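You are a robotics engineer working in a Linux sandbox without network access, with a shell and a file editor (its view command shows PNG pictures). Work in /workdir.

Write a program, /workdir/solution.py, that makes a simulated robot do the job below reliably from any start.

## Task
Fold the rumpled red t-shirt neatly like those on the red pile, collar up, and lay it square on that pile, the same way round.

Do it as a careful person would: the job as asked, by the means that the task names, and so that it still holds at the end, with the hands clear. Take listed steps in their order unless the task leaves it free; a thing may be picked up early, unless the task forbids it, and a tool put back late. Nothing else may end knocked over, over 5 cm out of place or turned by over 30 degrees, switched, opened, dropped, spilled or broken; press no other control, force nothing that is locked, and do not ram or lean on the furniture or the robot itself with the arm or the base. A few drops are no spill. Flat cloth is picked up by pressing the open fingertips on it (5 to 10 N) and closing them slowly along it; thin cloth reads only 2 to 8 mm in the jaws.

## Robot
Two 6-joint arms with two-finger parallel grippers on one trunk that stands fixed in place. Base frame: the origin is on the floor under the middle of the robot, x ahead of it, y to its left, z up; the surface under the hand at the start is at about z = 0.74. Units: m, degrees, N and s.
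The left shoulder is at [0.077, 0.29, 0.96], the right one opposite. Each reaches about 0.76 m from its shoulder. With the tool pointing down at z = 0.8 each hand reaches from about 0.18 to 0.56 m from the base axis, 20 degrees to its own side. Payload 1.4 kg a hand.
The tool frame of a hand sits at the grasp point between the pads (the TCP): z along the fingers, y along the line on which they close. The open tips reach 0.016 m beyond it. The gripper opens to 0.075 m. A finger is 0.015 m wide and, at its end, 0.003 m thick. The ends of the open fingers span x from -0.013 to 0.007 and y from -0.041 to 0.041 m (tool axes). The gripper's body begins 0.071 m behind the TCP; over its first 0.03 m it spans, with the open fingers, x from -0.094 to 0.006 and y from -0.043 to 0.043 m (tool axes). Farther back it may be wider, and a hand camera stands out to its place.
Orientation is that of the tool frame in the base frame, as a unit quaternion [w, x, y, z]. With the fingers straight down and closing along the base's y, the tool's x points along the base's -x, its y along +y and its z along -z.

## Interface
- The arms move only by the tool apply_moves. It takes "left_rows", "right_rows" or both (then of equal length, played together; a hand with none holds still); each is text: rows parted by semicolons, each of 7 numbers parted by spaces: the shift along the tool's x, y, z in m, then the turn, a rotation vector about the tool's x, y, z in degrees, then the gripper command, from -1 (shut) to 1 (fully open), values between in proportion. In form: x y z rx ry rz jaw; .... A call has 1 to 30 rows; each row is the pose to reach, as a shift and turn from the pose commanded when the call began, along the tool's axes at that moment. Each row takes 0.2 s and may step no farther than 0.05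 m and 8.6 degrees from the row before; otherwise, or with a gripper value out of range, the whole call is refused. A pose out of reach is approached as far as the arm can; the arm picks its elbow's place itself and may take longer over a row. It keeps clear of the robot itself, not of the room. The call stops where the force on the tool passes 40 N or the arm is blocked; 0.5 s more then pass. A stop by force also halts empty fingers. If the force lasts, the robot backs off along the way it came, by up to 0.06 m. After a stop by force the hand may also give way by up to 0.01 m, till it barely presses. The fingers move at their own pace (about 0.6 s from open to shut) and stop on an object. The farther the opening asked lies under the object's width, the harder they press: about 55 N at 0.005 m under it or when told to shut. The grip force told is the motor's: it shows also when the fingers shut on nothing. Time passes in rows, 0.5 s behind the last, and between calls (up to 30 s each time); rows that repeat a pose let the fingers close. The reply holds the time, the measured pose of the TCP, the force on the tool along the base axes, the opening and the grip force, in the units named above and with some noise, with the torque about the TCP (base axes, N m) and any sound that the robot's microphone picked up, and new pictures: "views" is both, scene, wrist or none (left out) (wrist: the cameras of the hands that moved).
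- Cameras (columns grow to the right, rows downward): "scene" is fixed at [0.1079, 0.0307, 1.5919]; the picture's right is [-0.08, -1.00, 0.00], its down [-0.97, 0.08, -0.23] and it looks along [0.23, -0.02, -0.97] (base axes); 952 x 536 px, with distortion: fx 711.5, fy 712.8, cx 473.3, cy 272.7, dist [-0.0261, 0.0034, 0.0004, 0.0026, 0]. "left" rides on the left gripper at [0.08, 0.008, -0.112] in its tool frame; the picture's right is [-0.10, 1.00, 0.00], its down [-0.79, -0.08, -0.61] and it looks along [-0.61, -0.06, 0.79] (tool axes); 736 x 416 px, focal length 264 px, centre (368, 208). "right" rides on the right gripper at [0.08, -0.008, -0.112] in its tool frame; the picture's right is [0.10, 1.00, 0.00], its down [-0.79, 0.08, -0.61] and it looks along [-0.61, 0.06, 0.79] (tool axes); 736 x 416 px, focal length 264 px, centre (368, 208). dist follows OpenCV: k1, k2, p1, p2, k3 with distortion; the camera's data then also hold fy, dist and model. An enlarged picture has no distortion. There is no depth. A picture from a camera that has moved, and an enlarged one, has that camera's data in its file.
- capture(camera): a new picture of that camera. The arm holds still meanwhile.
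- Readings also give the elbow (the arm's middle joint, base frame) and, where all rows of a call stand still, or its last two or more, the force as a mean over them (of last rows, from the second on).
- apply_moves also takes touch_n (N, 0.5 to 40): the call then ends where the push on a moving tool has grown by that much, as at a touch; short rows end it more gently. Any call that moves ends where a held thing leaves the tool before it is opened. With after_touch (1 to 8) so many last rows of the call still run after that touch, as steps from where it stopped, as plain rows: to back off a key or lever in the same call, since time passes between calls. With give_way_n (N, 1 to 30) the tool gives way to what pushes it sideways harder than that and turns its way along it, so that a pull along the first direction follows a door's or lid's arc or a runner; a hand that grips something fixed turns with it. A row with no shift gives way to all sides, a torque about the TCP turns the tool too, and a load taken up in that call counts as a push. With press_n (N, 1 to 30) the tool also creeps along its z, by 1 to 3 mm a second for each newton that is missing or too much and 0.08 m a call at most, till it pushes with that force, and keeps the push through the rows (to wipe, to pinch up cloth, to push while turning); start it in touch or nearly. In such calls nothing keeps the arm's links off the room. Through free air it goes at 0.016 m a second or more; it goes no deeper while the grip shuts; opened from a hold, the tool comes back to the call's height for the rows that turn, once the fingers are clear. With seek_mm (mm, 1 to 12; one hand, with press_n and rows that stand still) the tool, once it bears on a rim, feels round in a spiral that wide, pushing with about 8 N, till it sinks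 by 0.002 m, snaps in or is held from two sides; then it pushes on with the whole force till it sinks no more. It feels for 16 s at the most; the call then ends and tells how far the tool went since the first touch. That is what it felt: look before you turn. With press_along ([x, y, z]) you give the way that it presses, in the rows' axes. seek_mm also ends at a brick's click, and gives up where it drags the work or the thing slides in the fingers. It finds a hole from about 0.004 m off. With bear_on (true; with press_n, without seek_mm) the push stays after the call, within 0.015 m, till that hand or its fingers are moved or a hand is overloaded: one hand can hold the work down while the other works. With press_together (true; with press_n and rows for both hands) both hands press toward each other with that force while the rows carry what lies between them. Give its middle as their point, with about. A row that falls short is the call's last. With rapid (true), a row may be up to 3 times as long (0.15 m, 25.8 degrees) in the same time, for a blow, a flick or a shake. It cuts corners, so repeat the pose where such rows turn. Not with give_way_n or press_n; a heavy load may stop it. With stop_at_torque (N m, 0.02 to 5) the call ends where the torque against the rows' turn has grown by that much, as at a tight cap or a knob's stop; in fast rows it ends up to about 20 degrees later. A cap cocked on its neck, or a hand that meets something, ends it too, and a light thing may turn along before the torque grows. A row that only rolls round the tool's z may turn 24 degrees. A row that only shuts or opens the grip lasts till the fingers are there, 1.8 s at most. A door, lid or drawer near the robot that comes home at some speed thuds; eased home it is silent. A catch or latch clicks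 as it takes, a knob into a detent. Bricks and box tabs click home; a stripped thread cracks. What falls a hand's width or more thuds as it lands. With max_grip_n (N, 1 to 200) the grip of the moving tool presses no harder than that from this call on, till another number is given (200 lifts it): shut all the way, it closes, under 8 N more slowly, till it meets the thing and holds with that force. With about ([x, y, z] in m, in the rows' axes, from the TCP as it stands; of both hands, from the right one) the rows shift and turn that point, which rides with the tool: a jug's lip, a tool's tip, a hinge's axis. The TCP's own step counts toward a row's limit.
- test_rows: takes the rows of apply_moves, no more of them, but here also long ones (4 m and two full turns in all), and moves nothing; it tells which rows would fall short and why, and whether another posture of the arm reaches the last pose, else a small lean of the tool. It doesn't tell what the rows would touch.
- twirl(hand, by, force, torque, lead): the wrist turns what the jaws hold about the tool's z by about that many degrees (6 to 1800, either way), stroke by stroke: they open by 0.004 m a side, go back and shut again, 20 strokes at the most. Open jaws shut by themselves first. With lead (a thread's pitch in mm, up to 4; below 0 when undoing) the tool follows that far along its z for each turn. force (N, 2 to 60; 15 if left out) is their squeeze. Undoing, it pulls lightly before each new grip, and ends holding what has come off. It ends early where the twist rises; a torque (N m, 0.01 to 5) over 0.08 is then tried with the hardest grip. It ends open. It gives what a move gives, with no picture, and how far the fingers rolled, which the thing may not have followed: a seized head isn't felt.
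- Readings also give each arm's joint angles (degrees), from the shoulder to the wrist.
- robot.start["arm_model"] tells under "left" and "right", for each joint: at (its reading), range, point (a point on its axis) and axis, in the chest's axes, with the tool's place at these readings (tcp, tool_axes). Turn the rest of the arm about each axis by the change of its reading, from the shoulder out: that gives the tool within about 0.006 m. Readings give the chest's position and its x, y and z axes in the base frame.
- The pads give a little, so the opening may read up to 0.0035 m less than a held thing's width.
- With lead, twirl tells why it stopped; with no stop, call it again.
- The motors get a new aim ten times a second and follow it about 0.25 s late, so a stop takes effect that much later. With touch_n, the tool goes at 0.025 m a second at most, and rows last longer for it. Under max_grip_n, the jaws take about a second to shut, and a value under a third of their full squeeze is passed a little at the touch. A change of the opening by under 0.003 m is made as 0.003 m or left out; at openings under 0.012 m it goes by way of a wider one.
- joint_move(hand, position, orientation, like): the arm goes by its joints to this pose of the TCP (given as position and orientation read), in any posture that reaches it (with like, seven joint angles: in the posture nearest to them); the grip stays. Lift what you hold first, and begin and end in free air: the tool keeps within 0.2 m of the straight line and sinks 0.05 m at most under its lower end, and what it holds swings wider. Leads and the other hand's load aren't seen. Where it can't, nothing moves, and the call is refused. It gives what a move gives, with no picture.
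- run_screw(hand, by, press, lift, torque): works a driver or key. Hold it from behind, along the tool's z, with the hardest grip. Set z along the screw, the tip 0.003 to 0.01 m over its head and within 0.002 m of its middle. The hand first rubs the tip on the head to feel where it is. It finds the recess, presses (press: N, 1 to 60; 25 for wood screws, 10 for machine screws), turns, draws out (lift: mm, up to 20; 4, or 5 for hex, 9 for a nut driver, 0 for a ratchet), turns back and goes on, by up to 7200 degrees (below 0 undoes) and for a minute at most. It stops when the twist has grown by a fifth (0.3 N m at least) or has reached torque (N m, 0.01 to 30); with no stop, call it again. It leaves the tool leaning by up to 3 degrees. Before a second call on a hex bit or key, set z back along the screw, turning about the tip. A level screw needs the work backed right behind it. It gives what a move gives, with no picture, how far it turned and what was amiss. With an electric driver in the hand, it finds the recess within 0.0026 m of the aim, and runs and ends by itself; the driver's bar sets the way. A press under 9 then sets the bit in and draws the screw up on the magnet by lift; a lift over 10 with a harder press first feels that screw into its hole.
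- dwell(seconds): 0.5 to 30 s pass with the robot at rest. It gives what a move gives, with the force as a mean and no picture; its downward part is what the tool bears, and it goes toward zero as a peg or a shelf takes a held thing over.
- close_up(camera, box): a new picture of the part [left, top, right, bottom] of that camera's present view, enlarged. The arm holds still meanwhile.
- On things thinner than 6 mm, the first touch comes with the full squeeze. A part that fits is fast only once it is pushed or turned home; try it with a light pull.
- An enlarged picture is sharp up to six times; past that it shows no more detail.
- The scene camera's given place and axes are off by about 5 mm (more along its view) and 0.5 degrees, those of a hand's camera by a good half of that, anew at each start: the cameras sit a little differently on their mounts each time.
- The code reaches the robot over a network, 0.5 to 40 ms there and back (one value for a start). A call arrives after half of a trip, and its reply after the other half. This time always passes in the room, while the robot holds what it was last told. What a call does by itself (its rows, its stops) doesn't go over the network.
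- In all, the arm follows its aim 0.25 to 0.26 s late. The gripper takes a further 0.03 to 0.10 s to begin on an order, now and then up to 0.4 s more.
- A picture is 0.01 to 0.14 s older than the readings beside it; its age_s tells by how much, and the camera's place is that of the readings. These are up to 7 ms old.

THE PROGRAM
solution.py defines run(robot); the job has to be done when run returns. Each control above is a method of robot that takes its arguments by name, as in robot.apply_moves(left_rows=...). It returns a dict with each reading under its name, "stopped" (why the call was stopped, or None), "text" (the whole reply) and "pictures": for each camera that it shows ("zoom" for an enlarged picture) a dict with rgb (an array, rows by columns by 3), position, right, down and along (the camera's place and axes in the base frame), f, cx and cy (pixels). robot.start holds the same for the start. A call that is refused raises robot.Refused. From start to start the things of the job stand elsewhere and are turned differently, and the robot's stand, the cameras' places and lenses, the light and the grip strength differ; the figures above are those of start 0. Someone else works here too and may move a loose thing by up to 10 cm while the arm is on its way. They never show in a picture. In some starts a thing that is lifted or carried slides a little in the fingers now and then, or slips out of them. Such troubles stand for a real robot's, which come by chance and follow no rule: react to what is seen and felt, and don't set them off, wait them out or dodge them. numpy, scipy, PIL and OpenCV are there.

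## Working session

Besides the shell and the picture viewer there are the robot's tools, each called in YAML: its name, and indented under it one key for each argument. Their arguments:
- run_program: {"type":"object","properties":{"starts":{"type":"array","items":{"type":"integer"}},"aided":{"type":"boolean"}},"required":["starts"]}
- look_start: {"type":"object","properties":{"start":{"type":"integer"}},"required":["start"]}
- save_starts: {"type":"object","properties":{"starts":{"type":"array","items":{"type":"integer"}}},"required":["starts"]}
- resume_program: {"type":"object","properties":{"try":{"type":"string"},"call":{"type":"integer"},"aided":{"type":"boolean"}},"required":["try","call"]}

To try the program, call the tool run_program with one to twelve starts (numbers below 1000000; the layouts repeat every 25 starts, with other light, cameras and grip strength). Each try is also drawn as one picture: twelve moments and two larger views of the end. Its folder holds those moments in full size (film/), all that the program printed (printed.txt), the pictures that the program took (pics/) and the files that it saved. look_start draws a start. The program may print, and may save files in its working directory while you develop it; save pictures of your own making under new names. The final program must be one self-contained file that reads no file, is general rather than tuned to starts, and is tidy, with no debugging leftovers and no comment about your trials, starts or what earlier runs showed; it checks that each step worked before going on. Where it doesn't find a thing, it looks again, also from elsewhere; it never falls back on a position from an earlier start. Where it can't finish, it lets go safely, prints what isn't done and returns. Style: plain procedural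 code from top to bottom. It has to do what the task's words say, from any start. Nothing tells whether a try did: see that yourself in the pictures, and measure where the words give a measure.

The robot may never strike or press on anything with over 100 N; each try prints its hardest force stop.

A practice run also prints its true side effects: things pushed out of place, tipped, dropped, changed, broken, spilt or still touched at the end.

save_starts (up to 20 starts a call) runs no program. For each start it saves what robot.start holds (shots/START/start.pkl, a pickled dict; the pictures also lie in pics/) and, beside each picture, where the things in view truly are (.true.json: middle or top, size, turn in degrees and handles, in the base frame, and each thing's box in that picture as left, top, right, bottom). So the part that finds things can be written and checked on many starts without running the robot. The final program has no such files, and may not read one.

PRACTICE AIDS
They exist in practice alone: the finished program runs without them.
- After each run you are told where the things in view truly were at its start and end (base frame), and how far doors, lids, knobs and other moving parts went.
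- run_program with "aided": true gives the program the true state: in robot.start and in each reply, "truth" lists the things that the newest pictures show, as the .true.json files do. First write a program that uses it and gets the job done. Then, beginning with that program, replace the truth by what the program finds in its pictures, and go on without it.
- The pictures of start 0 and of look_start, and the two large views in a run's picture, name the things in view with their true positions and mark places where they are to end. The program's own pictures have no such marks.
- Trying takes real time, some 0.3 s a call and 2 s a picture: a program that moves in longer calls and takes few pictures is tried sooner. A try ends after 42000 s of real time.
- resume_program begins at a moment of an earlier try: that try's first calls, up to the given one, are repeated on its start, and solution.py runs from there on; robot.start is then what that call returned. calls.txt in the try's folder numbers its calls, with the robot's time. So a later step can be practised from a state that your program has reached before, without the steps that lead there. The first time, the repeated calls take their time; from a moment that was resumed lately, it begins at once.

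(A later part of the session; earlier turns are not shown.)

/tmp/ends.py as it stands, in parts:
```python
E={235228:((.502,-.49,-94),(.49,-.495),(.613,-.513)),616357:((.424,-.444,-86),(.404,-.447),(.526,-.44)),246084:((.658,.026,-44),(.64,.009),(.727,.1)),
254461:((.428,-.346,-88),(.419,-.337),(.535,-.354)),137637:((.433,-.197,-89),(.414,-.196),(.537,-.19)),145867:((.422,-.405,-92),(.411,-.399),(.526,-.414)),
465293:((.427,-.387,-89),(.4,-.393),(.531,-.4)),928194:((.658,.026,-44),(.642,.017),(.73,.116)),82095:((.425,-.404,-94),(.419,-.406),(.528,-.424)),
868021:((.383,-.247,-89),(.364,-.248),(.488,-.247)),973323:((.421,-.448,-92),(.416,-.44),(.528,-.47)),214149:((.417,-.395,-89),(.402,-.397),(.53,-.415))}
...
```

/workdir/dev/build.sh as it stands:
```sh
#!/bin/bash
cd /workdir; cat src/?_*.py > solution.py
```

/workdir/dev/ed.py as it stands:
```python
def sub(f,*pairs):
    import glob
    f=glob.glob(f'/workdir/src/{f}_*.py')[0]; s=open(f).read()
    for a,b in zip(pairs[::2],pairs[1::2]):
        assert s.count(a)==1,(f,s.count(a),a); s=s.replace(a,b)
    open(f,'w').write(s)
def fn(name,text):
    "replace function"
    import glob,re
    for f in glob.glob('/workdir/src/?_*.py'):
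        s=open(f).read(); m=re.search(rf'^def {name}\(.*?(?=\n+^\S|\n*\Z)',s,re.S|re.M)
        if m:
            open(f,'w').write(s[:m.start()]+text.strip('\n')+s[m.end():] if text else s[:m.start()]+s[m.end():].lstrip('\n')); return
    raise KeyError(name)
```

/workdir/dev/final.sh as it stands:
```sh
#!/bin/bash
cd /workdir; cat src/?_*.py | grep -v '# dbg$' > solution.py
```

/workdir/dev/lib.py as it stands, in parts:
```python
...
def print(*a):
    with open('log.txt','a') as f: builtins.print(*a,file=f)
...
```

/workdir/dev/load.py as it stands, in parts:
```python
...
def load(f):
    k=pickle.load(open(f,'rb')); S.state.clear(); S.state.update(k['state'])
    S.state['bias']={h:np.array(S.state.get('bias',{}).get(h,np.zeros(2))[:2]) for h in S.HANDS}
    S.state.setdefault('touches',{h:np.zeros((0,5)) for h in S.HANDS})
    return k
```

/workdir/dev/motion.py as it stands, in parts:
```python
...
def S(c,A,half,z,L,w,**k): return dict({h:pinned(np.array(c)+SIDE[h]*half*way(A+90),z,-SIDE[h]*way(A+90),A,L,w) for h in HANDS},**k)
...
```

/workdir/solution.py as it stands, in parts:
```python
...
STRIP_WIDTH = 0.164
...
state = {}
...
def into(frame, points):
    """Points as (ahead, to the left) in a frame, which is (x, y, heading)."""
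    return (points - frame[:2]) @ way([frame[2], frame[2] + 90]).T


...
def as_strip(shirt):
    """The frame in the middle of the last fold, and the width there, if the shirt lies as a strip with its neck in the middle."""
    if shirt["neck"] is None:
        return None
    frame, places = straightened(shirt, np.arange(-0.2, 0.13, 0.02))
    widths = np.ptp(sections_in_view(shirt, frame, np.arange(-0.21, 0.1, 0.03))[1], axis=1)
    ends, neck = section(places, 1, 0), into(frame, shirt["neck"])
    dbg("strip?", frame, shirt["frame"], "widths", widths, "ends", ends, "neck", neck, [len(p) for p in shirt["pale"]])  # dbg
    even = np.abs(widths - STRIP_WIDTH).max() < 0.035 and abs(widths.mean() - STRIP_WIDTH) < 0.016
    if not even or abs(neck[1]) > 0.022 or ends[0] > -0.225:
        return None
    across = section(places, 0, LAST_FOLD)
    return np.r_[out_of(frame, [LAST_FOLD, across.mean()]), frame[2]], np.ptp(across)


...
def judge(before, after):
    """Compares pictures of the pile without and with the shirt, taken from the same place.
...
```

```bash
cd /workdir; python3 - <<'E'
import sys; sys.path.insert(0,'dev')
from ed import *
sub('g','''    even = np.abs(widths - STRIP_WIDTH).max() < 0.035 and abs(widths.mean() - STRIP_WIDTH) < 0.016
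''','''    excess = widths - STRIP_WIDTH
    even = excess.min() > -0.035 and excess.max() < 0.028 and abs(excess.mean()) < 0.016
''')
E
dev/build.sh; cat dev/mocks.sh; cat dev/rej.py; timeout 500 python3 - <<'E'
import os,sys,pickle,glob,re,numpy as np; sys.path.insert(0,'/workdir'); import solution as S
from solution import *
S.dbg=lambda *a:0
for f in sorted(glob.glob('/workdir/runs/0[67]*/k*_final.pkl'))[-40:]:
    k=pickle.load(open(f,'rb')); state.clear(); state.update(k['state'])
    print(f[14:],'%.2f -> %.2f'%(k['state']['miss'],judge(k['before'],k['after'])[0]))
E
```

```text
#!/bin/bash
cd /workdir; dev/build.sh; (python3 dev/mock.py $1 > /tmp/o1 2>&1 & python3 dev/mock.py $2 >/tmp/o2 2>&1; wait); cat /tmp/o1 /tmp/o2 | sed 's/array//g; s/  */ /g' | grep -v -E "${3:-XXX}"
"""rej.py glob: judge again from the saved pictures of runs without logs"""
import sys,glob,os; sys.path.insert(0,'/workdir'); sys.path.insert(0,'/workdir/dev')
import numpy as np, cv2, u, types
src=''.join(open(f).read() for f in sorted(glob.glob('/workdir/src/?_*.py'))); S=types.ModuleType('S'); exec(src,S.__dict__)
def pairs(d):
    R=[u.load(f) for f in sorted(glob.glob(d+'/pics/*right.png'),key=lambda f:int(os.path.basename(f).split('_')[0]))]
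    hi=[r for r in R if np.linalg.norm(r['position']-R[-1]['position'])<0.09 and r['along']@R[-1]['along']>0.9]
    return list(zip(hi[len(hi)%2::2],hi[len(hi)%2+1::2]))
if __name__=='__main__':
  for d in sorted(glob.glob(f'/workdir/runs/{sys.argv[1]}'),key=lambda s:int(s.split('start')[1])%25):
    n=int(d.split('start')[1]); S.state.update({'first red':{},'reply':{'right_width':0.0}}); S.HANDS=('right',)
    for b,a in pairs(d):
        for p in (b,a): p['kinds']=S.sort_colours(p,'right')
        ch=S.chart_of(b,.042); F=[S.ahead_of(f,.08) for f,k in (S.find_print(ch,p) for p in S.patches(ch>=S.PALE,0.012)) if k>0.6]
        if not F: print(n,'no pile'); continue
        S.state['pile']=min(F,key=lambda f:f[1])
        S.dbg=lambda *a: print(n,n%25,*[np.round(x).astype(int) if isinstance(x,np.ndarray) else x for x in a][1:],end=' ')
        print(round(S.judge(b,a)[0],2))
062_start5019/k10_final.pkl 0.45 -> 0.57
063_start6003/k18_final.pkl 0.51 -> 0.61
063_start6012/k18_final.pkl 0.63 -> 0.63
063_start6013/k20_final.pkl 0.92 -> 1.20
063_start6013/k40_final.pkl 0.76 -> 0.94
063_start6016/k18_final.pkl 0.54 -> 0.71
063_start6023/k19_final.pkl 0.84 -> 0.84
063_start6114/k18_final.pkl 1.35 -> 1.76
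063_start6119/k18_final.pkl 0.85 -> 1.10
063_start6122/k19_final.pkl 1.19 -> 1.14
063_start6209/k31_final.pkl 0.33 -> 0.46
063_start6214/k90_final.pkl 1.05 -> 1.14
063_start6222/k31_final.pkl 1.64 -> 1.76
064_start7102/k18_final.pkl 0.67 -> 0.67
064_start7108/k19_final.pkl 0.74 -> 0.71
064_start7109/k15_final.pkl 0.94 -> 1.06
064_start7113/k18_final.pkl 1.22 -> 1.58
064_start7114/k18_final.pkl 1.13 -> 0.89
064_start7115/k18_final.pkl 1.05 -> 0.77
064_start7119/k18_final.pkl 0.84 -> 0.67
064_start7134/k31_final.pkl 0.76 -> 1.21
064_start7139/k15_final.pkl 1.06 -> 0.82
064_start7144/k19_final.pkl 0.97 -> 0.94
064_start7147/k19_final.pkl 0.91 -> 0.81
069_start8102/k18_final.pkl 1.05 -> 1.19
069_start8109/k19_final.pkl 1.08 -> 1.08
069_start8111/k18_final.pkl 0.87 -> 0.87
069_start8113/k15_final.pkl 0.44 -> 0.44
069_start8114/k19_final.pkl 1.17 -> 1.52
069_start8122/k17_final.pkl 0.66 -> 0.72
072_start30709/k20_final.pkl 1.58 -> 1.58
072_start30714/k18_final.pkl 1.15 -> 1.15
072_start30719/k19_final.pkl 1.25 -> 1.57
```

```bash
cd /workdir; dev/final.sh; python3 /tmp/lint.py; python3 -c "import solution" ; grep -n -E 'dbg|keep\(|pickle|open\(' solution.py; wc -l solution.py; cp solution.py /tmp/solution_073.py; rm -rf /tmp/src_073; cp -r src /tmp/src_073; python3 - <<'E'
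import random,os
used={int(d.split('start')[1]) for d in os.listdir('runs') if 'start' in d}
r=random.SystemRandom(); out=[]
while len(out)<12:
    n=r.randrange(33000,1000000)
    if n not in used and n%25 not in [o%25 for o in out]: out.append(n)
print(out,[n%25 for n in out])
E
```

```text
unused top ['run']
Counter({'pile': 26, 'offset': 20, 'table': 15, 'reply': 9, 'bias': 7, 'covered': 7, 'steps': 6, 'doubt': 5, 'touches': 4, 'robot': 4, 'left': 4, 'misfits': 4, 'right': 3, 'pile seen': 3, 'miss': 3, 'mounts': 2, 'in view': 2, 'shaken': 2, 'fold': 2, 'first red': 1})
longest [134, 135, 136, 136, 138, 139, 143, 149]
1489 solution.py
[402684, 299000, 78561, 234112, 346898, 658996, 144453, 283143, 87405, 130752, 285758, 768514] [9, 0, 11, 12, 23, 21, 3, 18, 5, 2, 8, 14]
```

run_program:
  starts: [402684,299000,78561,234112,346898,658996,144453,283143,87405,130752,285758,768514]

```text
start 402684: the program ran to its end; ended at 1203 s after 789 calls; force stops 0; side effects: none; picture: runs/073_start402684/film.png
truly, at the start (base frame, m): red t-shirt middle [0.493, 0.259, 0.762], its own corners (two of the hem, then the upper outer ends) [[0.466, 0.211, 0.743], [0.493, 0.266, 0.742], [0.556, 0.229, 0.741], [0.39, 0.326, 0.742]], the middle of its top edge [0.51, 0.315, 0.742], 22% lying open; folded red t-shirt middle [0.658, 0.026, 0.771], turned -44.0 degrees
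truly, at the end (base frame, m): red t-shirt middle [0.645, 0.003, 0.797], its own corners (two of the hem, then the upper outer ends) [[0.632, 0.075, 0.787], [0.7, 0.0, 0.786], [0.723, 0.061, 0.783], [0.686, 0.038, 0.784]], the middle of its top edge [0.736, 0.101, 0.783], 31% lying open
truly, parts that move: flat card box inner wall turns from 90 (shut) to 0 (open) degrees: -0 at the start, -0 to -0 on the way, -0 at the end; flat card box wall top turns from 90 (shut) to 0 (open) degrees: -0 at the start, -0 to -0 on the way, -0 at the end; flat card box front wall turns from 90 (shut) to 0 (open) degrees: -0 at the start, -0 to -0 on the way, -0 at the end; flat card box right front ear turns from 90 (shut) to 0 (open) degrees: -0 at the start, -0 to -0 on the way, -0 at the end; flat card box left front ear turns from 90 (shut) to 0 (open) degrees: -0 at the start, -0 to -0 on the way, -0 at the end
The shirt lies on the pile, off by 125% of what is allowed.
The shirt lies on the pile, off by 106% of what is allowed.
The shirt lies on the pile, off by 91% of what is allowed.
The shirt lies on the pile, off by 82% of what is allowed.
Done: the shirt lies folded on the pile.

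start 299000: the program ran to its end; ended at 149 s after 97 calls; force stops 0; side effects: none; picture: runs/073_start299000/film.png
truly, at the start (base frame, m): red t-shirt middle [0.372, 0.009, 0.762], its own corners (two of the hem, then the upper outer ends) [[0.334, -0.031, 0.743], [0.374, 0.016, 0.742], [0.426, -0.036, 0.741], [0.289, 0.1, 0.741]], the middle of its top edge [0.402, 0.059, 0.742], 22% lying open; folded red t-shirt middle [0.333, -0.297, 0.771], turned -89.0 degrees; folded red t-shirt middle [0.344, -0.304, 0.75], turned -91.0 degrees; balancer pack middle [0.385, -0.547, 0.749], turned -86.0 degrees; fuse pack middle [0.305, -0.547, 0.748], turned -95.0 degrees; bolt pack middle [0.23, -0.547, 0.748], turned -83.0 degrees
truly, at the end (base frame, m): red t-shirt middle [0.314, -0.287, 0.796], its own corners (two of the hem, then the upper outer ends) [[0.388, -0.274, 0.783], [0.363, -0.344, 0.786], [0.376, -0.232, 0.799], [0.375, -0.341, 0.783]], the middle of its top edge [0.437, -0.297, 0.783], 27% lying open; bolt pack middle [0.23, -0.547, 0.748], turned -83.0 degrees; flat card box right front ear middle [0.191, -0.72, 0.741], turned to -0.0 degrees (shut 90.0, open 0.0); fuse pack middle [0.305, -0.547, 0.748], turned -95.0 degrees; flat card box inner wall middle [0.31, -0.657, 0.741], turned to -0.0 degrees (shut 90.0, open 0.0); flat card box wall top middle [0.31, -0.688, 0.741], turned to -0.0 degrees (shut 90.0, open 0.0); flat card box front wall middle [0.31, -0.719, 0.741], turned to -0.0 degrees (shut 90.0, open 0.0); balancer pack middle [0.385, -0.547, 0.749], turned -86.0 degrees; flat card box right side middle [0.191, -0.82, 0.741], turned to -0.0 degrees (shut 90.0, open 0.0); flat card box middle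 [0.31, -0.82, 0.741], turned -180.0 degrees; folded red t-shirt middle [0.331, -0.297, 0.771], turned -88.0 degrees; flat card box left front ear middle [0.429, -0.72, 0.741], turned to -0.0 degrees (shut 90.0, open 0.0); folded red t-shirt middle [0.342, -0.304, 0.75], turned -91.0 degrees; flat card box right back ear middle [0.191, -0.92, 0.741], turned to 0.0 degrees (shut 90.0, open 0.0); flat card box left side middle [0.429, -0.82, 0.741], turned to -0.0 degrees (shut 90.0, open 0.0)
truly, parts that move: flat card box inner wall turns from 90 (shut) to 0 (open) degrees: -0 at the start, -0 to -0 on the way, -0 at the end; flat card box wall top turns from 90 (shut) to 0 (open) degrees: -0 at the start, -0 to -0 on the way, -0 at the end; flat card box front wall turns from 90 (shut) to 0 (open) degrees: -0 at the start, -0 to -0 on the way, -0 at the end; flat card box right front ear turns from 90 (shut) to 0 (open) degrees: -0 at the start, -0 to -0 on the way, -0 at the end; flat card box right side turns from 90 (shut) to 0 (open) degrees: -0 at the start, -0 to -0 on the way, -0 at the end; flat card box left front ear turns from 90 (shut) to 0 (open) degrees: -0 at the start, -0 to -0 on the way, -0 at the end; flat card box right back ear turns from 90 (shut) to 0 (open) degrees: 0 at the start, 0 to 0 on the way, 0 at the end; flat card box left side turns from 90 (shut) to 0 (open) degrees: -0 at the start, -0 to -0 on the way, -0 at the end
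The shirt lies on the pile, off by 49% of what is allowed.
Done: the shirt lies folded on the pile.

start 78561: the program ran to its end; ended at 311 s after 194 calls; force stops 0; side effects: none; picture: runs/073_start78561/film.png
truly, at the start (base frame, m): red t-shirt middle [0.395, -0.041, 0.762], its own corners (two of the hem, then the upper outer ends) [[0.34, -0.054, 0.743], [0.4, -0.036, 0.742], [0.414, -0.109, 0.741], [0.375, 0.08, 0.742]], the middle of its top edge [0.447, -0.016, 0.742], 22% lying open; folded red t-shirt middle [0.433, -0.347, 0.771], turned -89.0 degrees; folded red t-shirt middle [0.444, -0.354, 0.75], turned -91.0 degrees
truly, at the end (base frame, m): red t-shirt middle [0.417, -0.352, 0.796], its own corners (two of the hem, then the upper outer ends) [[0.487, -0.337, 0.785], [0.495, -0.374, 0.786], [0.451, -0.299, 0.793], [0.489, -0.398, 0.803]], the middle of its top edge [0.53, -0.351, 0.783], 26% lying open; bolt pack middle [0.33, -0.597, 0.748], turned -83.0 degrees; flat card box right front ear middle [0.291, -0.77, 0.741], turned to -0.0 degrees (shut 90.0, open 0.0); fuse pack middle [0.405, -0.597, 0.748], turned -95.0 degrees; flat card box inner wall middle [0.41, -0.707, 0.741], turned to -0.0 degrees (shut 90.0, open 0.0); flat card box wall top middle [0.41, -0.738, 0.741], turned to -0.0 degrees (shut 90.0, open 0.0); flat card box front wall middle [0.41, -0.769, 0.741], turned to -0.0 degrees (shut 90.0, open 0.0); flat card box right side middle [0.291, -0.87, 0.741], turned to -0.0 degrees (shut 90.0, open 0.0); balancer pack middle [0.485, -0.597, 0.749], turned -86.0 degrees; folded red t-shirt middle [0.433, -0.347, 0.771], turned -89.0 degrees; folded red t-shirt middle [0.444, -0.354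, 0.75], turned -91.0 degrees
truly, parts that move: flat card box inner wall turns from 90 (shut) to 0 (open) degrees: -0 at the start, -0 to -0 on the way, -0 at the end; flat card box wall top turns from 90 (shut) to 0 (open) degrees: -0 at the start, -0 to -0 on the way, -0 at the end; flat card box left front ear turns from 90 (shut) to 0 (open) degrees: -0 at the start, -0 to -0 on the way, -0 at the end; flat card box front wall turns from 90 (shut) to 0 (open) degrees: -0 at the start, -0 to -0 on the way, -0 at the end; flat card box right front ear turns from 90 (shut) to 0 (open) degrees: -0 at the start, -0 to -0 on the way, -0 at the end; flat card box left side turns from 90 (shut) to 0 (open) degrees: -0 at the start, -0 to -0 on the way, -0 at the end; flat card box right side turns from 90 (shut) to 0 (open) degrees: -0 at the start, -0 to -0 on the way, -0 at the end
The shirt lies on the pile, off by 105% of what is allowed.
The shirt lies on the pile, off by 57% of what is allowed.
Done: the shirt lies folded on the pile.

start 234112: the program ran to its end; ended at 329 s after 218 calls; force stops 0; side effects: none; picture: runs/073_start234112/film.png
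truly, at the start (base frame, m): red t-shirt middle [0.411, 0.108, 0.762], its own corners (two of the hem, then the upper outer ends) [[0.356, 0.108, 0.743], [0.417, 0.112, 0.742], [0.415, 0.038, 0.741], [0.419, 0.231, 0.742]], the middle of its top edge [0.468, 0.121, 0.742], 22% lying open; folded red t-shirt middle [0.433, -0.197, 0.771], turned -89.0 degrees; folded red t-shirt middle [0.444, -0.204, 0.75], turned -91.0 degrees; bolt pack middle [0.33, -0.447, 0.748], turned -83.0 degrees
truly, at the end (base frame, m): red t-shirt middle [0.424, -0.197, 0.795], its own corners (two of the hem, then the upper outer ends) [[0.508, -0.133, 0.79], [0.459, -0.219, 0.787], [0.507, -0.182, 0.787], [0.488, -0.179, 0.788]], the middle of its top edge [0.547, -0.185, 0.783], 31% lying open; flat card box right front ear middle [0.291, -0.62, 0.741], turned to -0.0 degrees (shut 90.0, open 0.0); flat card box right side middle [0.291, -0.72, 0.741], turned to -0.0 degrees (shut 90.0, open 0.0); bolt pack middle [0.33, -0.447, 0.748], turned -83.0 degrees; flat card box wall top middle [0.41, -0.588, 0.741], turned to -0.0 degrees (shut 90.0, open 0.0); flat card box inner wall middle [0.41, -0.557, 0.741], turned to -0.0 degrees (shut 90.0, open 0.0); flat card box front wall middle [0.41, -0.619, 0.741], turned to -0.0 degrees (shut 90.0, open 0.0); flat card box right back ear middle [0.291, -0.82, 0.741], turned to 0.0 degrees (shut 90.0, open 0.0); fuse pack middle [0.405, -0.447, 0.748], turned -95.0 degrees; flat card box middle [0.41, -0.72, 0.741], turned -180.0 degrees; flat card box back wall middle [0.41, -0.822, 0.741], turned to -0.0 degrees (shut 90.0, open 0.0); balancer pack middle [0.485, -0.447, 0.749], turned -86.0 degrees; flat card box right lid wing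 middle [0.302, -0.922, 0.741], turned to 0.0 degrees (shut 90.0, open 0.0)
truly, parts that move: flat card box wall top turns from 90 (shut) to 0 (open) degrees: -0 at the start, -0 to -0 on the way, -0 at the end; flat card box inner wall turns from 90 (shut) to 0 (open) degrees: -0 at the start, -0 to -0 on the way, -0 at the end; flat card box front wall turns from 90 (shut) to 0 (open) degrees: -0 at the start, -0 to -0 on the way, -0 at the end; flat card box right front ear turns from 90 (shut) to 0 (open) degrees: -0 at the start, -0 to -0 on the way, -0 at the end; flat card box left front ear turns from 90 (shut) to 0 (open) degrees: -0 at the start, -0 to -0 on the way, -0 at the end; flat card box right side turns from 90 (shut) to 0 (open) degrees: -0 at the start, -0 to -0 on the way, -0 at the end; flat card box right back ear turns from 90 (shut) to 0 (open) degrees: 0 at the start, 0 to 0 on the way, 0 at the end; flat card box back wall turns from 90 (shut) to 0 (open) degrees: -0 at the start, -0 to -0 on the way, -0 at the end
The shirt lies on the pile, off by 87% of what is allowed.
The shirt lies on the pile, off by 68% of what is allowed.
Done: the shirt lies folded on the pile.

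start 346898: the program ran to its end; ended at 638 s after 422 calls; force stops 0; side effects: none; picture: runs/073_start346898/film.png
truly, at the start (base frame, m): red t-shirt middle [0.406, -0.192, 0.762], its own corners (two of the hem, then the upper outer ends) [[0.353, -0.209, 0.743], [0.411, -0.187, 0.742], [0.431, -0.258, 0.741], [0.377, -0.073, 0.742]], the middle of its top edge [0.456, -0.163, 0.742], 22% lying open; folded red t-shirt middle [0.433, -0.447, 0.771], turned -89.0 degrees; folded red t-shirt middle [0.444, -0.454, 0.75], turned -91.0 degrees
truly, at the end (base frame, m): red t-shirt middle [0.421, -0.45, 0.796], its own corners (two of the hem, then the upper outer ends) [[0.505, -0.425, 0.784], [0.495, -0.488, 0.79], [0.463, -0.451, 0.787], [0.468, -0.508, 0.81]], the middle of its top edge [0.536, -0.469, 0.783], 26% lying open; bolt pack middle [0.33, -0.697, 0.748], turned -83.0 degrees; folded red t-shirt middle [0.427, -0.45, 0.771], turned -92.0 degrees; folded red t-shirt middle [0.441, -0.447, 0.75], turned -92.0 degrees; flat card box right front ear middle [0.291, -0.87, 0.741], turned to -0.0 degrees (shut 90.0, open 0.0); flat card box inner wall middle [0.41, -0.807, 0.741], turned to -0.0 degrees (shut 90.0, open 0.0); flat card box wall top middle [0.41, -0.838, 0.741], turned to -0.0 degrees (shut 90.0, open 0.0)
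truly, parts that move: flat card box inner wall turns from 90 (shut) to 0 (open) degrees: -0 at the start, -0 to -0 on the way, -0 at the end; flat card box wall top turns from 90 (shut) to 0 (open) degrees: -0 at the start, -0 to -0 on the way, -0 at the end; flat card box right front ear turns from 90 (shut) to 0 (open) degrees: -0 at the start, -0 to -0 on the way, -0 at the end
The shirt lies on the pile, off by 81% of what is allowed.
The shirt lies on the pile, off by 90% of what is allowed.
The shirt lies on the pile, off by 74% of what is allowed.
Done: the shirt lies folded on the pile.

start 658996: the program ran to its end; ended at 151 s after 103 calls; force stops 0; side effects: none; picture: runs/073_start658996/film.png
truly, at the start (base frame, m): red t-shirt middle [0.371, 0.08, 0.762], its own corners (two of the hem, then the upper outer ends) [[0.316, 0.075, 0.743], [0.377, 0.084, 0.742], [0.381, 0.01, 0.741], [0.369, 0.203, 0.742]], the middle of its top edge [0.426, 0.097, 0.742], 22% lying open; folded red t-shirt middle [0.383, -0.247, 0.771], turned -89.0 degrees; folded red t-shirt middle [0.394, -0.254, 0.75], turned -91.0 degrees
truly, at the end (base frame, m): red t-shirt middle [0.365, -0.249, 0.796], its own corners (two of the hem, then the upper outer ends) [[0.433, -0.24, 0.791], [0.418, -0.269, 0.796], [0.437, -0.211, 0.799], [0.436, -0.254, 0.786]], the middle of its top edge [0.485, -0.251, 0.783], 30% lying open; flat card box right front ear middle [0.241, -0.67, 0.741], turned to -0.0 degrees (shut 90.0, open 0.0); bolt pack middle [0.28, -0.497, 0.748], turned -83.0 degrees; flat card box right side middle [0.241, -0.77, 0.741], turned to -0.0 degrees (shut 90.0, open 0.0); flat card box inner wall middle [0.36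, -0.607, 0.741], turned to -0.0 degrees (shut 90.0, open 0.0); fuse pack middle [0.355, -0.497, 0.748], turned -95.0 degrees; flat card box wall top middle [0.36, -0.638, 0.741], turned to -0.0 degrees (shut 90.0, open 0.0); flat card box front wall middle [0.36, -0.669, 0.741], turned to -0.0 degrees (shut 90.0, open 0.0); flat card box middle [0.36, -0.77, 0.741], turned -180.0 degrees; balancer pack middle [0.435, -0.497, 0.749], turned -86.0 degrees; flat card box right back ear middle [0.241, -0.87, 0.741], turned to 0.0 degrees (shut 90.0, open 0.0); flat card box left front ear middle [0.479, -0.67, 0.741], turned to -0.0 degrees (shut 90.0, open 0.0); flat card box back wall middle [0.36, -0.872, 0.741], turned to -0.0 degrees (shut 90.0, open 0.0)
truly, parts that move: flat card box inner wall turns from 90 (shut) to 0 (open) degrees: -0 at the start, -0 to -0 on the way, -0 at the end; flat card box left front ear turns from 90 (shut) to 0 (open) degrees: -0 at the start, -0 to -0 on the way, -0 at the end; flat card box right front ear turns from 90 (shut) to 0 (open) degrees: -0 at the start, -0 to -0 on the way, -0 at the end; flat card box right side turns from 90 (shut) to 0 (open) degrees: -0 at the start, -0 to -0 on the way, -0 at the end; flat card box wall top turns from 90 (shut) to 0 (open) degrees: -0 at the start, -0 to -0 on the way, -0 at the end; flat card box front wall turns from 90 (shut) to 0 (open) degrees: -0 at the start, -0 to -0 on the way, -0 at the end; flat card box right back ear turns from 90 (shut) to 0 (open) degrees: 0 at the start, 0 to 0 on the way, 0 at the end; flat card box back wall turns from 90 (shut) to 0 (open) degrees: -0 at the start, -0 to -0 on the way, -0 at the end
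The shirt lies on the pile, off by 64% of what is allowed.
Done: the shirt lies folded on the pile.

start 144453: the program ran to its end; ended at 750 s after 466 calls; force stops 0; side effects: none; picture: runs/073_start144453/film.png
truly, at the start (base frame, m): red t-shirt middle [0.511, -0.226, 0.762], its own corners (two of the hem, then the upper outer ends) [[0.456, -0.231, 0.743], [0.517, -0.222, 0.742], [0.521, -0.296, 0.741], [0.509, -0.103, 0.741]], the middle of its top edge [0.566, -0.209, 0.742], 22% lying open; folded red t-shirt middle [0.483, -0.497, 0.771], turned -89.0 degrees; folded red t-shirt middle [0.494, -0.504, 0.75], turned -91.0 degrees
truly, at the end (base frame, m): red t-shirt middle [0.463, -0.494, 0.797], its own corners (two of the hem, then the upper outer ends) [[0.549, -0.461, 0.783], [0.525, -0.523, 0.786], [0.528, -0.483, 0.786], [0.532, -0.548, 0.792]], the middle of its top edge [0.585, -0.517, 0.784], 28% lying open; bolt pack middle [0.38, -0.747, 0.748], turned -83.0 degrees; folded red t-shirt middle [0.483, -0.506, 0.771], turned -92.0 degrees; fuse pack middle [0.455, -0.747, 0.748], turned -95.0 degrees; folded red t-shirt middle [0.496, -0.506, 0.75], turned -91.0 degrees
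The shirt lies on the pile, off by 92% of what is allowed.
The shirt lies on the pile, off by 101% of what is allowed.
The shirt lies on the pile, off by 89% of what is allowed.
The shirt lies on the pile, off by 78% of what is allowed.
Done: the shirt lies folded on the pile.

start 283143: the program ran to its end; ended at 164 s after 109 calls; force stops 0; side effects: none; picture: runs/073_start283143/film.png
truly, at the start (base frame, m): red t-shirt middle [0.476, -0.06, 0.762], its own corners (two of the hem, then the upper outer ends) [[0.422, -0.075, 0.743], [0.481, -0.055, 0.742], [0.498, -0.127, 0.741], [0.451, 0.06, 0.742]], the middle of its top edge [0.527, -0.033, 0.742], 22% lying open; folded red t-shirt middle [0.433, -0.397, 0.771], turned -89.0 degrees; folded red t-shirt middle [0.444, -0.404, 0.75], turned -91.0 degrees
truly, at the end (base frame, m): red t-shirt middle [0.417, -0.393, 0.796], its own corners (two of the hem, then the upper outer ends) [[0.464, -0.35, 0.8], [0.496, -0.416, 0.785], [0.475, -0.367, 0.786], [0.489, -0.429, 0.806]], the middle of its top edge [0.54, -0.385, 0.783], 29% lying open; bolt pack middle [0.33, -0.647, 0.748], turned -83.0 degrees; fuse pack middle [0.405, -0.647, 0.748], turned -95.0 degrees; flat card box right front ear middle [0.291, -0.82, 0.741], turned to -0.0 degrees (shut 90.0, open 0.0); flat card box inner wall middle [0.41, -0.757, 0.741], turned to -0.0 degrees (shut 90.0, open 0.0); folded red t-shirt middle [0.433, -0.392, 0.771], turned -87.0 degrees; flat card box wall top middle [0.41, -0.788, 0.741], turned to -0.0 degrees (shut 90.0, open 0.0); balancer pack middle [0.485, -0.647, 0.749], turned -86.0 degrees; folded red t-shirt middle [0.446, -0.396, 0.75], turned -89.0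 degrees; flat card box front wall middle [0.41, -0.819, 0.741], turned to -0.0 degrees (shut 90.0, open 0.0); flat card box right side middle [0.291, -0.92, 0.741], turned to -0.0 degrees (shut 90.0, open 0.0)
truly, parts that move: flat card box inner wall turns from 90 (shut) to 0 (open) degrees: -0 at the start, -0 to -0 on the way, -0 at the end; flat card box wall top turns from 90 (shut) to 0 (open) degrees: -0 at the start, -0 to -0 on the way, -0 at the end; flat card box front wall turns from 90 (shut) to 0 (open) degrees: -0 at the start, -0 to -0 on the way, -0 at the end; flat card box right front ear turns from 90 (shut) to 0 (open) degrees: -0 at the start, -0 to -0 on the way, -0 at the end; flat card box right side turns from 90 (shut) to 0 (open) degrees: -0 at the start, -0 to -0 on the way, -0 at the end
The shirt lies on the pile, off by 46% of what is allowed.
Done: the shirt lies folded on the pile.

start 87405: the program ran to its end; ended at 163 s after 103 calls; force stops 0; side effects: none; picture: runs/073_start87405/film.png
truly, at the start (base frame, m): red t-shirt middle [0.491, -0.148, 0.762], its own corners (two of the hem, then the upper outer ends) [[0.446, -0.181, 0.743], [0.494, -0.141, 0.742], [0.536, -0.202, 0.741], [0.424, -0.044, 0.742]], the middle of its top edge [0.529, -0.104, 0.742], 22% lying open; folded red t-shirt middle [0.433, -0.397, 0.771], turned -89.0 degrees; folded red t-shirt middle [0.444, -0.404, 0.75], turned -91.0 degrees
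truly, at the end (base frame, m): red t-shirt middle [0.42, -0.403, 0.797], its own corners (two of the hem, then the upper outer ends) [[0.5, -0.392, 0.792], [0.49, -0.441, 0.785], [0.477, -0.455, 0.788], [0.468, -0.463, 0.814]], the middle of its top edge [0.537, -0.381, 0.783], 27% lying open; bolt pack middle [0.33, -0.647, 0.748], turned -83.0 degrees; flat card box right front ear middle [0.291, -0.82, 0.741], turned to -0.0 degrees (shut 90.0, open 0.0); fuse pack middle [0.405, -0.647, 0.748], turned -95.0 degrees; flat card box inner wall middle [0.41, -0.757, 0.741], turned to -0.0 degrees (shut 90.0, open 0.0); flat card box wall top middle [0.41, -0.788, 0.741], turned to -0.0 degrees (shut 90.0, open 0.0); folded red t-shirt middle [0.43, -0.404, 0.771], turned -86.0 degrees; balancer pack middle [0.485, -0.647, 0.749], turned -86.0 degrees; flat card box front wall middle [0.41, -0.819, 0.741], turned to -0.0 degrees (shut 90.0, open 0.0); folded red t-shirt middle [0.444, -0.405, 0.75], turned -88.0 degrees; flat card box right side middle [0.291, -0.92, 0.741], turned to -0.0 degrees (shut 90.0, open 0.0)
truly, parts that move: flat card box right front ear turns from 90 (shut) to 0 (open) degrees: -0 at the start, -0 to -0 on the way, -0 at the end; flat card box inner wall turns from 90 (shut) to 0 (open) degrees: -0 at the start, -0 to -0 on the way, -0 at the end; flat card box wall top turns from 90 (shut) to 0 (open) degrees: -0 at the start, -0 to -0 on the way, -0 at the end; flat card box front wall turns from 90 (shut) to 0 (open) degrees: -0 at the start, -0 to -0 on the way, -0 at the end; flat card box right side turns from 90 (shut) to 0 (open) degrees: -0 at the start, -0 to -0 on the way, -0 at the end; flat card box left front ear turns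 from 90 (shut) to 0 (open) degrees: -0 at the start, -0 to -0 on the way, -0 at the end; flat card box left side turns from 90 (shut) to 0 (open) degrees: -0 at the start, -0 to -0 on the way, -0 at the end
The shirt lies on the pile, off by 64% of what is allowed.
Done: the shirt lies folded on the pile.

start 130752: the program ran to its end; ended at 372 s after 239 calls; force stops 0; side effects: none; picture: runs/073_start130752/film.png
truly, at the start (base frame, m): red t-shirt middle [0.359, 0.036, 0.762], its own corners (two of the hem, then the upper outer ends) [[0.311, 0.007, 0.743], [0.362, 0.042, 0.742], [0.399, -0.022, 0.741], [0.302, 0.145, 0.742]], the middle of its top edge [0.4, 0.076, 0.742], 22% lying open; folded red t-shirt middle [0.383, -0.247, 0.771], turned -89.0 degrees; folded red t-shirt middle [0.394, -0.254, 0.75], turned -91.0 degrees
truly, at the end (base frame, m): red t-shirt middle [0.373, -0.24, 0.796], its own corners (two of the hem, then the upper outer ends) [[0.465, -0.229, 0.786], [0.44, -0.263, 0.788], [0.443, -0.192, 0.804], [0.427, -0.293, 0.799]], the middle of its top edge [0.487, -0.242, 0.783], 26% lying open; flat card box right front ear middle [0.241, -0.67, 0.741], turned to -0.0 degrees (shut 90.0, open 0.0); bolt pack middle [0.28, -0.497, 0.748], turned -83.0 degrees; fuse pack middle [0.355, -0.497, 0.748], turned -95.0 degrees; flat card box inner wall middle [0.36, -0.607, 0.741], turned to -0.0 degrees (shut 90.0, open 0.0); flat card box right side middle [0.241, -0.77, 0.741], turned to -0.0 degrees (shut 90.0, open 0.0); flat card box wall top middle [0.36, -0.638, 0.741], turned to -0.0 degrees (shut 90.0, open 0.0); flat card box front wall middle [0.36, -0.669, 0.741], turned to -0.0 degrees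 (shut 90.0, open 0.0); balancer pack middle [0.435, -0.497, 0.749], turned -86.0 degrees; flat card box middle [0.36, -0.77, 0.741], turned -180.0 degrees; flat card box right back ear middle [0.241, -0.87, 0.741], turned to 0.0 degrees (shut 90.0, open 0.0); flat card box back wall middle [0.36, -0.872, 0.741], turned to -0.0 degrees (shut 90.0, open 0.0)
truly, parts that move: flat card box inner wall turns from 90 (shut) to 0 (open) degrees: -0 at the start, -0 to -0 on the way, -0 at the end; flat card box wall top turns from 90 (shut) to 0 (open) degrees: -0 at the start, -0 to -0 on the way, -0 at the end; flat card box front wall turns from 90 (shut) to 0 (open) degrees: -0 at the start, -0 to -0 on the way, -0 at the end; flat card box left front ear turns from 90 (shut) to 0 (open) degrees: -0 at the start, -0 to -0 on the way, -0 at the end; flat card box right front ear turns from 90 (shut) to 0 (open) degrees: -0 at the start, -0 to -0 on the way, -0 at the end; flat card box right side turns from 90 (shut) to 0 (open) degrees: -0 at the start, -0 to -0 on the way, -0 at the end; flat card box right back ear turns from 90 (shut) to 0 (open) degrees: 0 at the start, 0 to 0 on the way, 0 at the end; flat card box back wall turns from 90 (shut) to 0 (open) degrees: -0 at the start, -0 to -0 on the way, -0 at the end
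The shirt lies on the pile, off by 99% of what is allowed.
The shirt lies on the pile, off by 47% of what is allowed.
Done: the shirt lies folded on the pile.

start 285758: the program ran to its end; ended at 177 s after 110 calls; force stops 0; side effects: none; picture: runs/073_start285758/film.png
truly, at the start (base frame, m): red t-shirt middle [0.408, -0.215, 0.762], its own corners (two of the hem, then the upper outer ends) [[0.353, -0.227, 0.743], [0.413, -0.211, 0.742], [0.426, -0.283, 0.741], [0.389, -0.094, 0.741]], the middle of its top edge [0.46, -0.191, 0.742], 22% lying open; folded red t-shirt middle [0.433, -0.497, 0.771], turned -89.0 degrees; folded red t-shirt middle [0.444, -0.504, 0.75], turned -91.0 degrees; bolt pack middle [0.33, -0.747, 0.748], turned -83.0 degrees; fuse pack middle [0.405, -0.747, 0.748], turned -95.0 degrees
truly, at the end (base frame, m): red t-shirt middle [0.421, -0.492, 0.796], its own corners (two of the hem, then the upper outer ends) [[0.493, -0.459, 0.787], [0.511, -0.526, 0.786], [0.452, -0.486, 0.787], [0.467, -0.563, 0.809]], the middle of its top edge [0.537, -0.506, 0.783], 26% lying open; bolt pack middle [0.33, -0.747, 0.748], turned -83.0 degrees; folded red t-shirt middle [0.431, -0.497, 0.771], turned -90.0 degrees; folded red t-shirt middle [0.442, -0.503, 0.75], turned -93.0 degrees; fuse pack middle [0.405, -0.747, 0.748], turned -95.0 degrees; flat card box right front ear middle [0.291, -0.92, 0.741], turned to -0.0 degrees (shut 90.0, open 0.0); flat card box inner wall middle [0.41, -0.857, 0.741], turned to -0.0 degrees (shut 90.0, open 0.0)
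truly, parts that move: flat card box inner wall turns from 90 (shut) to 0 (open) degrees: -0 at the start, -0 to -0 on the way, -0 at the end; flat card box right front ear turns from 90 (shut) to 0 (open) degrees: -0 at the start, -0 to -0 on the way, -0 at the end
The shirt lies on the pile, off by 64% of what is allowed.
Done: the shirt lies folded on the pile.

start 768514: the program ran to its end; ended at 168 s after 104 calls; force stops 0; side effects: none; picture: runs/073_start768514/film.png
truly, at the start (base frame, m): red t-shirt middle [0.464, 0.276, 0.762], its own corners (two of the hem, then the upper outer ends) [[0.437, 0.227, 0.743], [0.463, 0.283, 0.742], [0.527, 0.246, 0.741], [0.359, 0.342, 0.741]], the middle of its top edge [0.479, 0.332, 0.742], 22% lying open; folded red t-shirt middle [0.658, 0.026, 0.771], turned -44.0 degrees; folded red t-shirt middle [0.671, 0.028, 0.75], turned -46.0 degrees
truly, at the end (base frame, m): red t-shirt middle [0.639, 0.013, 0.799], its own corners (two of the hem, then the upper outer ends) [[0.664, 0.071, 0.783], [0.714, -0.032, 0.798], [0.644, 0.088, 0.794], [0.701, 0.029, 0.782]], the middle of its top edge [0.736, 0.09, 0.784], 27% lying open
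truly, parts that move: flat card box inner wall turns from 90 (shut) to 0 (open) degrees: -0 at the start, -0 to -0 on the way, -0 at the end; flat card box wall top turns from 90 (shut) to 0 (open) degrees: -0 at the start, -0 to -0 on the way, -0 at the end; flat card box front wall turns from 90 (shut) to 0 (open) degrees: -0 at the start, -0 to -0 on the way, -0 at the end; flat card box left front ear turns from 90 (shut) to 0 (open) degrees: -0 at the start, -0 to -0 on the way, -0 at the end
The shirt lies on the pile, off by 53% of what is allowed.
Done: the shirt lies folded on the pile.
```

```bash
cd /workdir; cmp solution.py /tmp/solution_073.py && echo "solution.py = wave 073 build"; cat /tmp/ends.py | tail -8; cat >> /tmp/ends.py <<'E'
E[402684]=((0.658,0.026,-44),(0.645,0.003),(0.736,0.101))
E[299000]=((0.331,-0.297,-88),(0.314,-0.287),(0.437,-0.297))
E[78561]=((0.433,-0.347,-89),(0.417,-0.352),(0.53,-0.351))
E[234112]=((0.433,-0.197,-89),(0.424,-0.197),(0.547,-0.185))
E[346898]=((0.427,-0.45,-92),(0.421,-0.45),(0.536,-0.469))
E[658996]=((0.383,-0.247,-89),(0.365,-0.249),(0.485,-0.251))
E[144453]=((0.483,-0.506,-92),(0.463,-0.494),(0.585,-0.517))
E[283143]=((0.433,-0.392,-87),(0.417,-0.393),(0.54,-0.385))
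E[87405]=((0.43,-0.404,-86),(0.42,-0.403),(0.537,-0.381))
E[130752]=((0.383,-0.247,-89),(0.373,-0.24),(0.487,-0.242))
E[285758]=((0.431,-0.497,-90),(0.421,-0.492),(0.537,-0.506))
E[768514]=((0.658,0.026,-44),(0.639,0.013),(0.736,0.09))
E
python3 dev/fin2.py '073_*'; python3 - <<'E'
import sys; sys.path[:0]=['/tmp','/workdir']
import numpy as np, solution as S
from ends import E
for n in [402684, 299000, 78561, 234112, 346898, 658996, 144453, 283143, 87405, 130752, 285758, 768514]:
    P,mid,neck=map(np.array,E[n][:3]); P=P+[0,0,90]
    print(n,'L%d'%(n%25),'middle',(S.into(P,mid)*1000).round(),'top edge middle',(S.into(P,neck)*1000).round())
E
python3 dev/rej.py '073_*' 2>&1 | cut -c1-220
```

```text
solution.py = wave 073 build
254461:((.428,-.346,-88),(.419,-.337),(.535,-.354)),137637:((.433,-.197,-89),(.414,-.196),(.537,-.19)),145867:((.422,-.405,-92),(.411,-.399),(.526,-.414)),
465293:((.427,-.387,-89),(.4,-.393),(.531,-.4)),928194:((.658,.026,-44),(.642,.017),(.73,.116)),82095:((.425,-.404,-94),(.419,-.406),(.528,-.424)),
868021:((.383,-.247,-89),(.364,-.248),(.488,-.247)),973323:((.421,-.448,-92),(.416,-.44),(.528,-.47)),214149:((.417,-.395,-89),(.402,-.397),(.53,-.415))}
E.update({329075:((.333,-.297,-89),(.323,-.29),(.442,-.283)),912776:((.383,-.247,-89),(.377,-.236),(.492,-.237)),878577:((.383,-.247,-89),(.367,-.237),(.485,-.241)),
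653153:((.488,-.503,-94),(.479,-.503),(.598,-.514)),658904:((.436,-.45,-92),(.428,-.442),(.54,-.441)),160380:((.433,-.401,-87),(.418,-.401),(.534,-.37)),
856406:((.331,-.297,-88),(.317,-.292),(.432,-.303)),462958:((.434,-.499,-91),(.416,-.489),(.533,-.494)),428113:((.333,-.197,-89),(.33,-.192),(.444,-.187)),
955789:((.658,.026,-44),(.44,.253),(.623,.228)),829615:((.38,-.346,-89),(.364,-.36),(.469,-.402)),978572:((.587,.026,-44),(.58,.017),(.658,.117))})
E.update({30714:((.658,.026,-44),(.65,.007),(.733,.092)),30709:((.658,.026,-44),(.638,.045),(.734,.112)),30719:((.658,.026,-44),(.64,.018),(.75,.075))})
402684 L9 middle [-26.  -7.] top edge middle [108.  -4.]
299000 L0 middle [-17.  11.] top edge middle [106.  -4.]
78561 L11 middle [-16.  -5.] top edge middle [97. -6.]
234112 L12 middle [-9.  0.] top edge middle [114.  10.]
346898 L23 middle [-6. -0.] top edge middle [110. -15.]
658996 L21 middle [-18.  -2.] top edge middle [102.  -6.]
144453 L3 middle [-20.  11.] top edge middle [102.  -7.]
283143 L18 middle [-16.  -0.] top edge middle [107.   1.]
87405 L5 middle [-10.   2.] top edge middle [108.  15.]
130752 L2 middle [-10.   7.] top edge middle [104.   3.]
285758 L8 middle [-10.   5.] top edge middle [106.  -9.]
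768514 L14 middle [-23.   5.] top edge middle [100. -12.]
299000 0 22 size [228 182] low [-120  -87] high [108  96] out 4 neck [65 -6] hull [-69  13] collar -4 miss 12 [102 101] 0.49
130752 2 28 size [218 196] low [-111  -95] high [107 101] out 15 neck [80 -1] hull [-65   3] collar 6 miss 10 [101 100] 0.98
130752 2 24 size [218 176] low [-112  -85] high [106  91] out 3 neck [76  1] hull [-65  11] collar 2 miss 12 [101 100] 0.46
144453 3 35 size [218 206] low [-114  -94] high [104 111] out 13 neck [81 -3] hull [-61   5] collar -6 miss 18 [106 103] 0.85
144453 3 33 size [228 212] low [-124 -104] high [110 108] out 8 neck [68  4] hull [-64  26] collar -4 miss 24 [105 103] 0.97
144453 3 40 size [219 195] low [-115  -91] high [105 104] out 7 neck [ 79 -10] hull [-60  -5] collar -12 miss 17 [106 103] 0.69
144453 3 34 size [227 188] low [-121  -87] high [107 102] out 6 neck [73 -8] hull [-66  14] collar -10 miss 17 [105 103] 0.67
87405 5 30 size [227 177] low [-117  -85] high [110  92] out 1 neck [77 21] hull [-64  13] collar 14 miss 17 [102 102] 0.69
285758 8 39 size [217 182] low [-114  -87] high [107  94] out 6 neck [82  7] hull [-56  13] collar -10 miss 16 [105 104] 0.65
402684 9 16 size [224 209] low [-121 -103] high [108 105] out 13 neck [73  6] hull [-62   9] collar 10 miss 21 [102 101] 0.87
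402684 9 14 size [226 203] low [-122 -114] high [108  89] out 11 neck [ 70 -13] hull [-64  -6] collar -10 miss 20 [101 100] 0.81
78561 11 22 size [225 187] low [-112  -89] high [113  98] out 8 neck [ 80 -14] hull [-60   5] collar -22 miss 29 [98 97] 1.15
78561 11 21 size [218 180] low [-117  -93] high [101  87] out 7 neck [74 -2] hull [-72  -3] collar -4 miss 13 [98 97] 0.52
234112 12 27 size [231 185] low [-119  -84] high [111 101] out 3 neck [73  2] hull [-69  23] collar -4 miss 21 [101 101] 0.84
234112 12 26 size [231 206] low [-120 -103] high [112 103] out 9 neck [73 -5] hull [-64  -8] collar 4 miss 18 [101 101] 0.72
768514 14 21 size [217 190] low [-116  -94] high [104  96] out 4 neck [ 71 -10] hull [-59   7] collar -12 miss 13 [90 91] 0.52
283143 18 19 size [222 189] low [-122  -92] high [104  96] out 7 neck [72  9] hull [-64  -8] collar 2 miss 10 [101 100] 0.49
658996 21 16 size [225 202] low [-121 -101] high [104 101] out 8 neck [77  0] hull [-67  -6] collar -6 miss 14 [106 101] 0.57
346898 23 31 size [231 177] low [-115  -88] high [118  89] out 6 neck [ 86 -12] hull [-59   4] collar -14 miss 17 [100  98] 0.67
```

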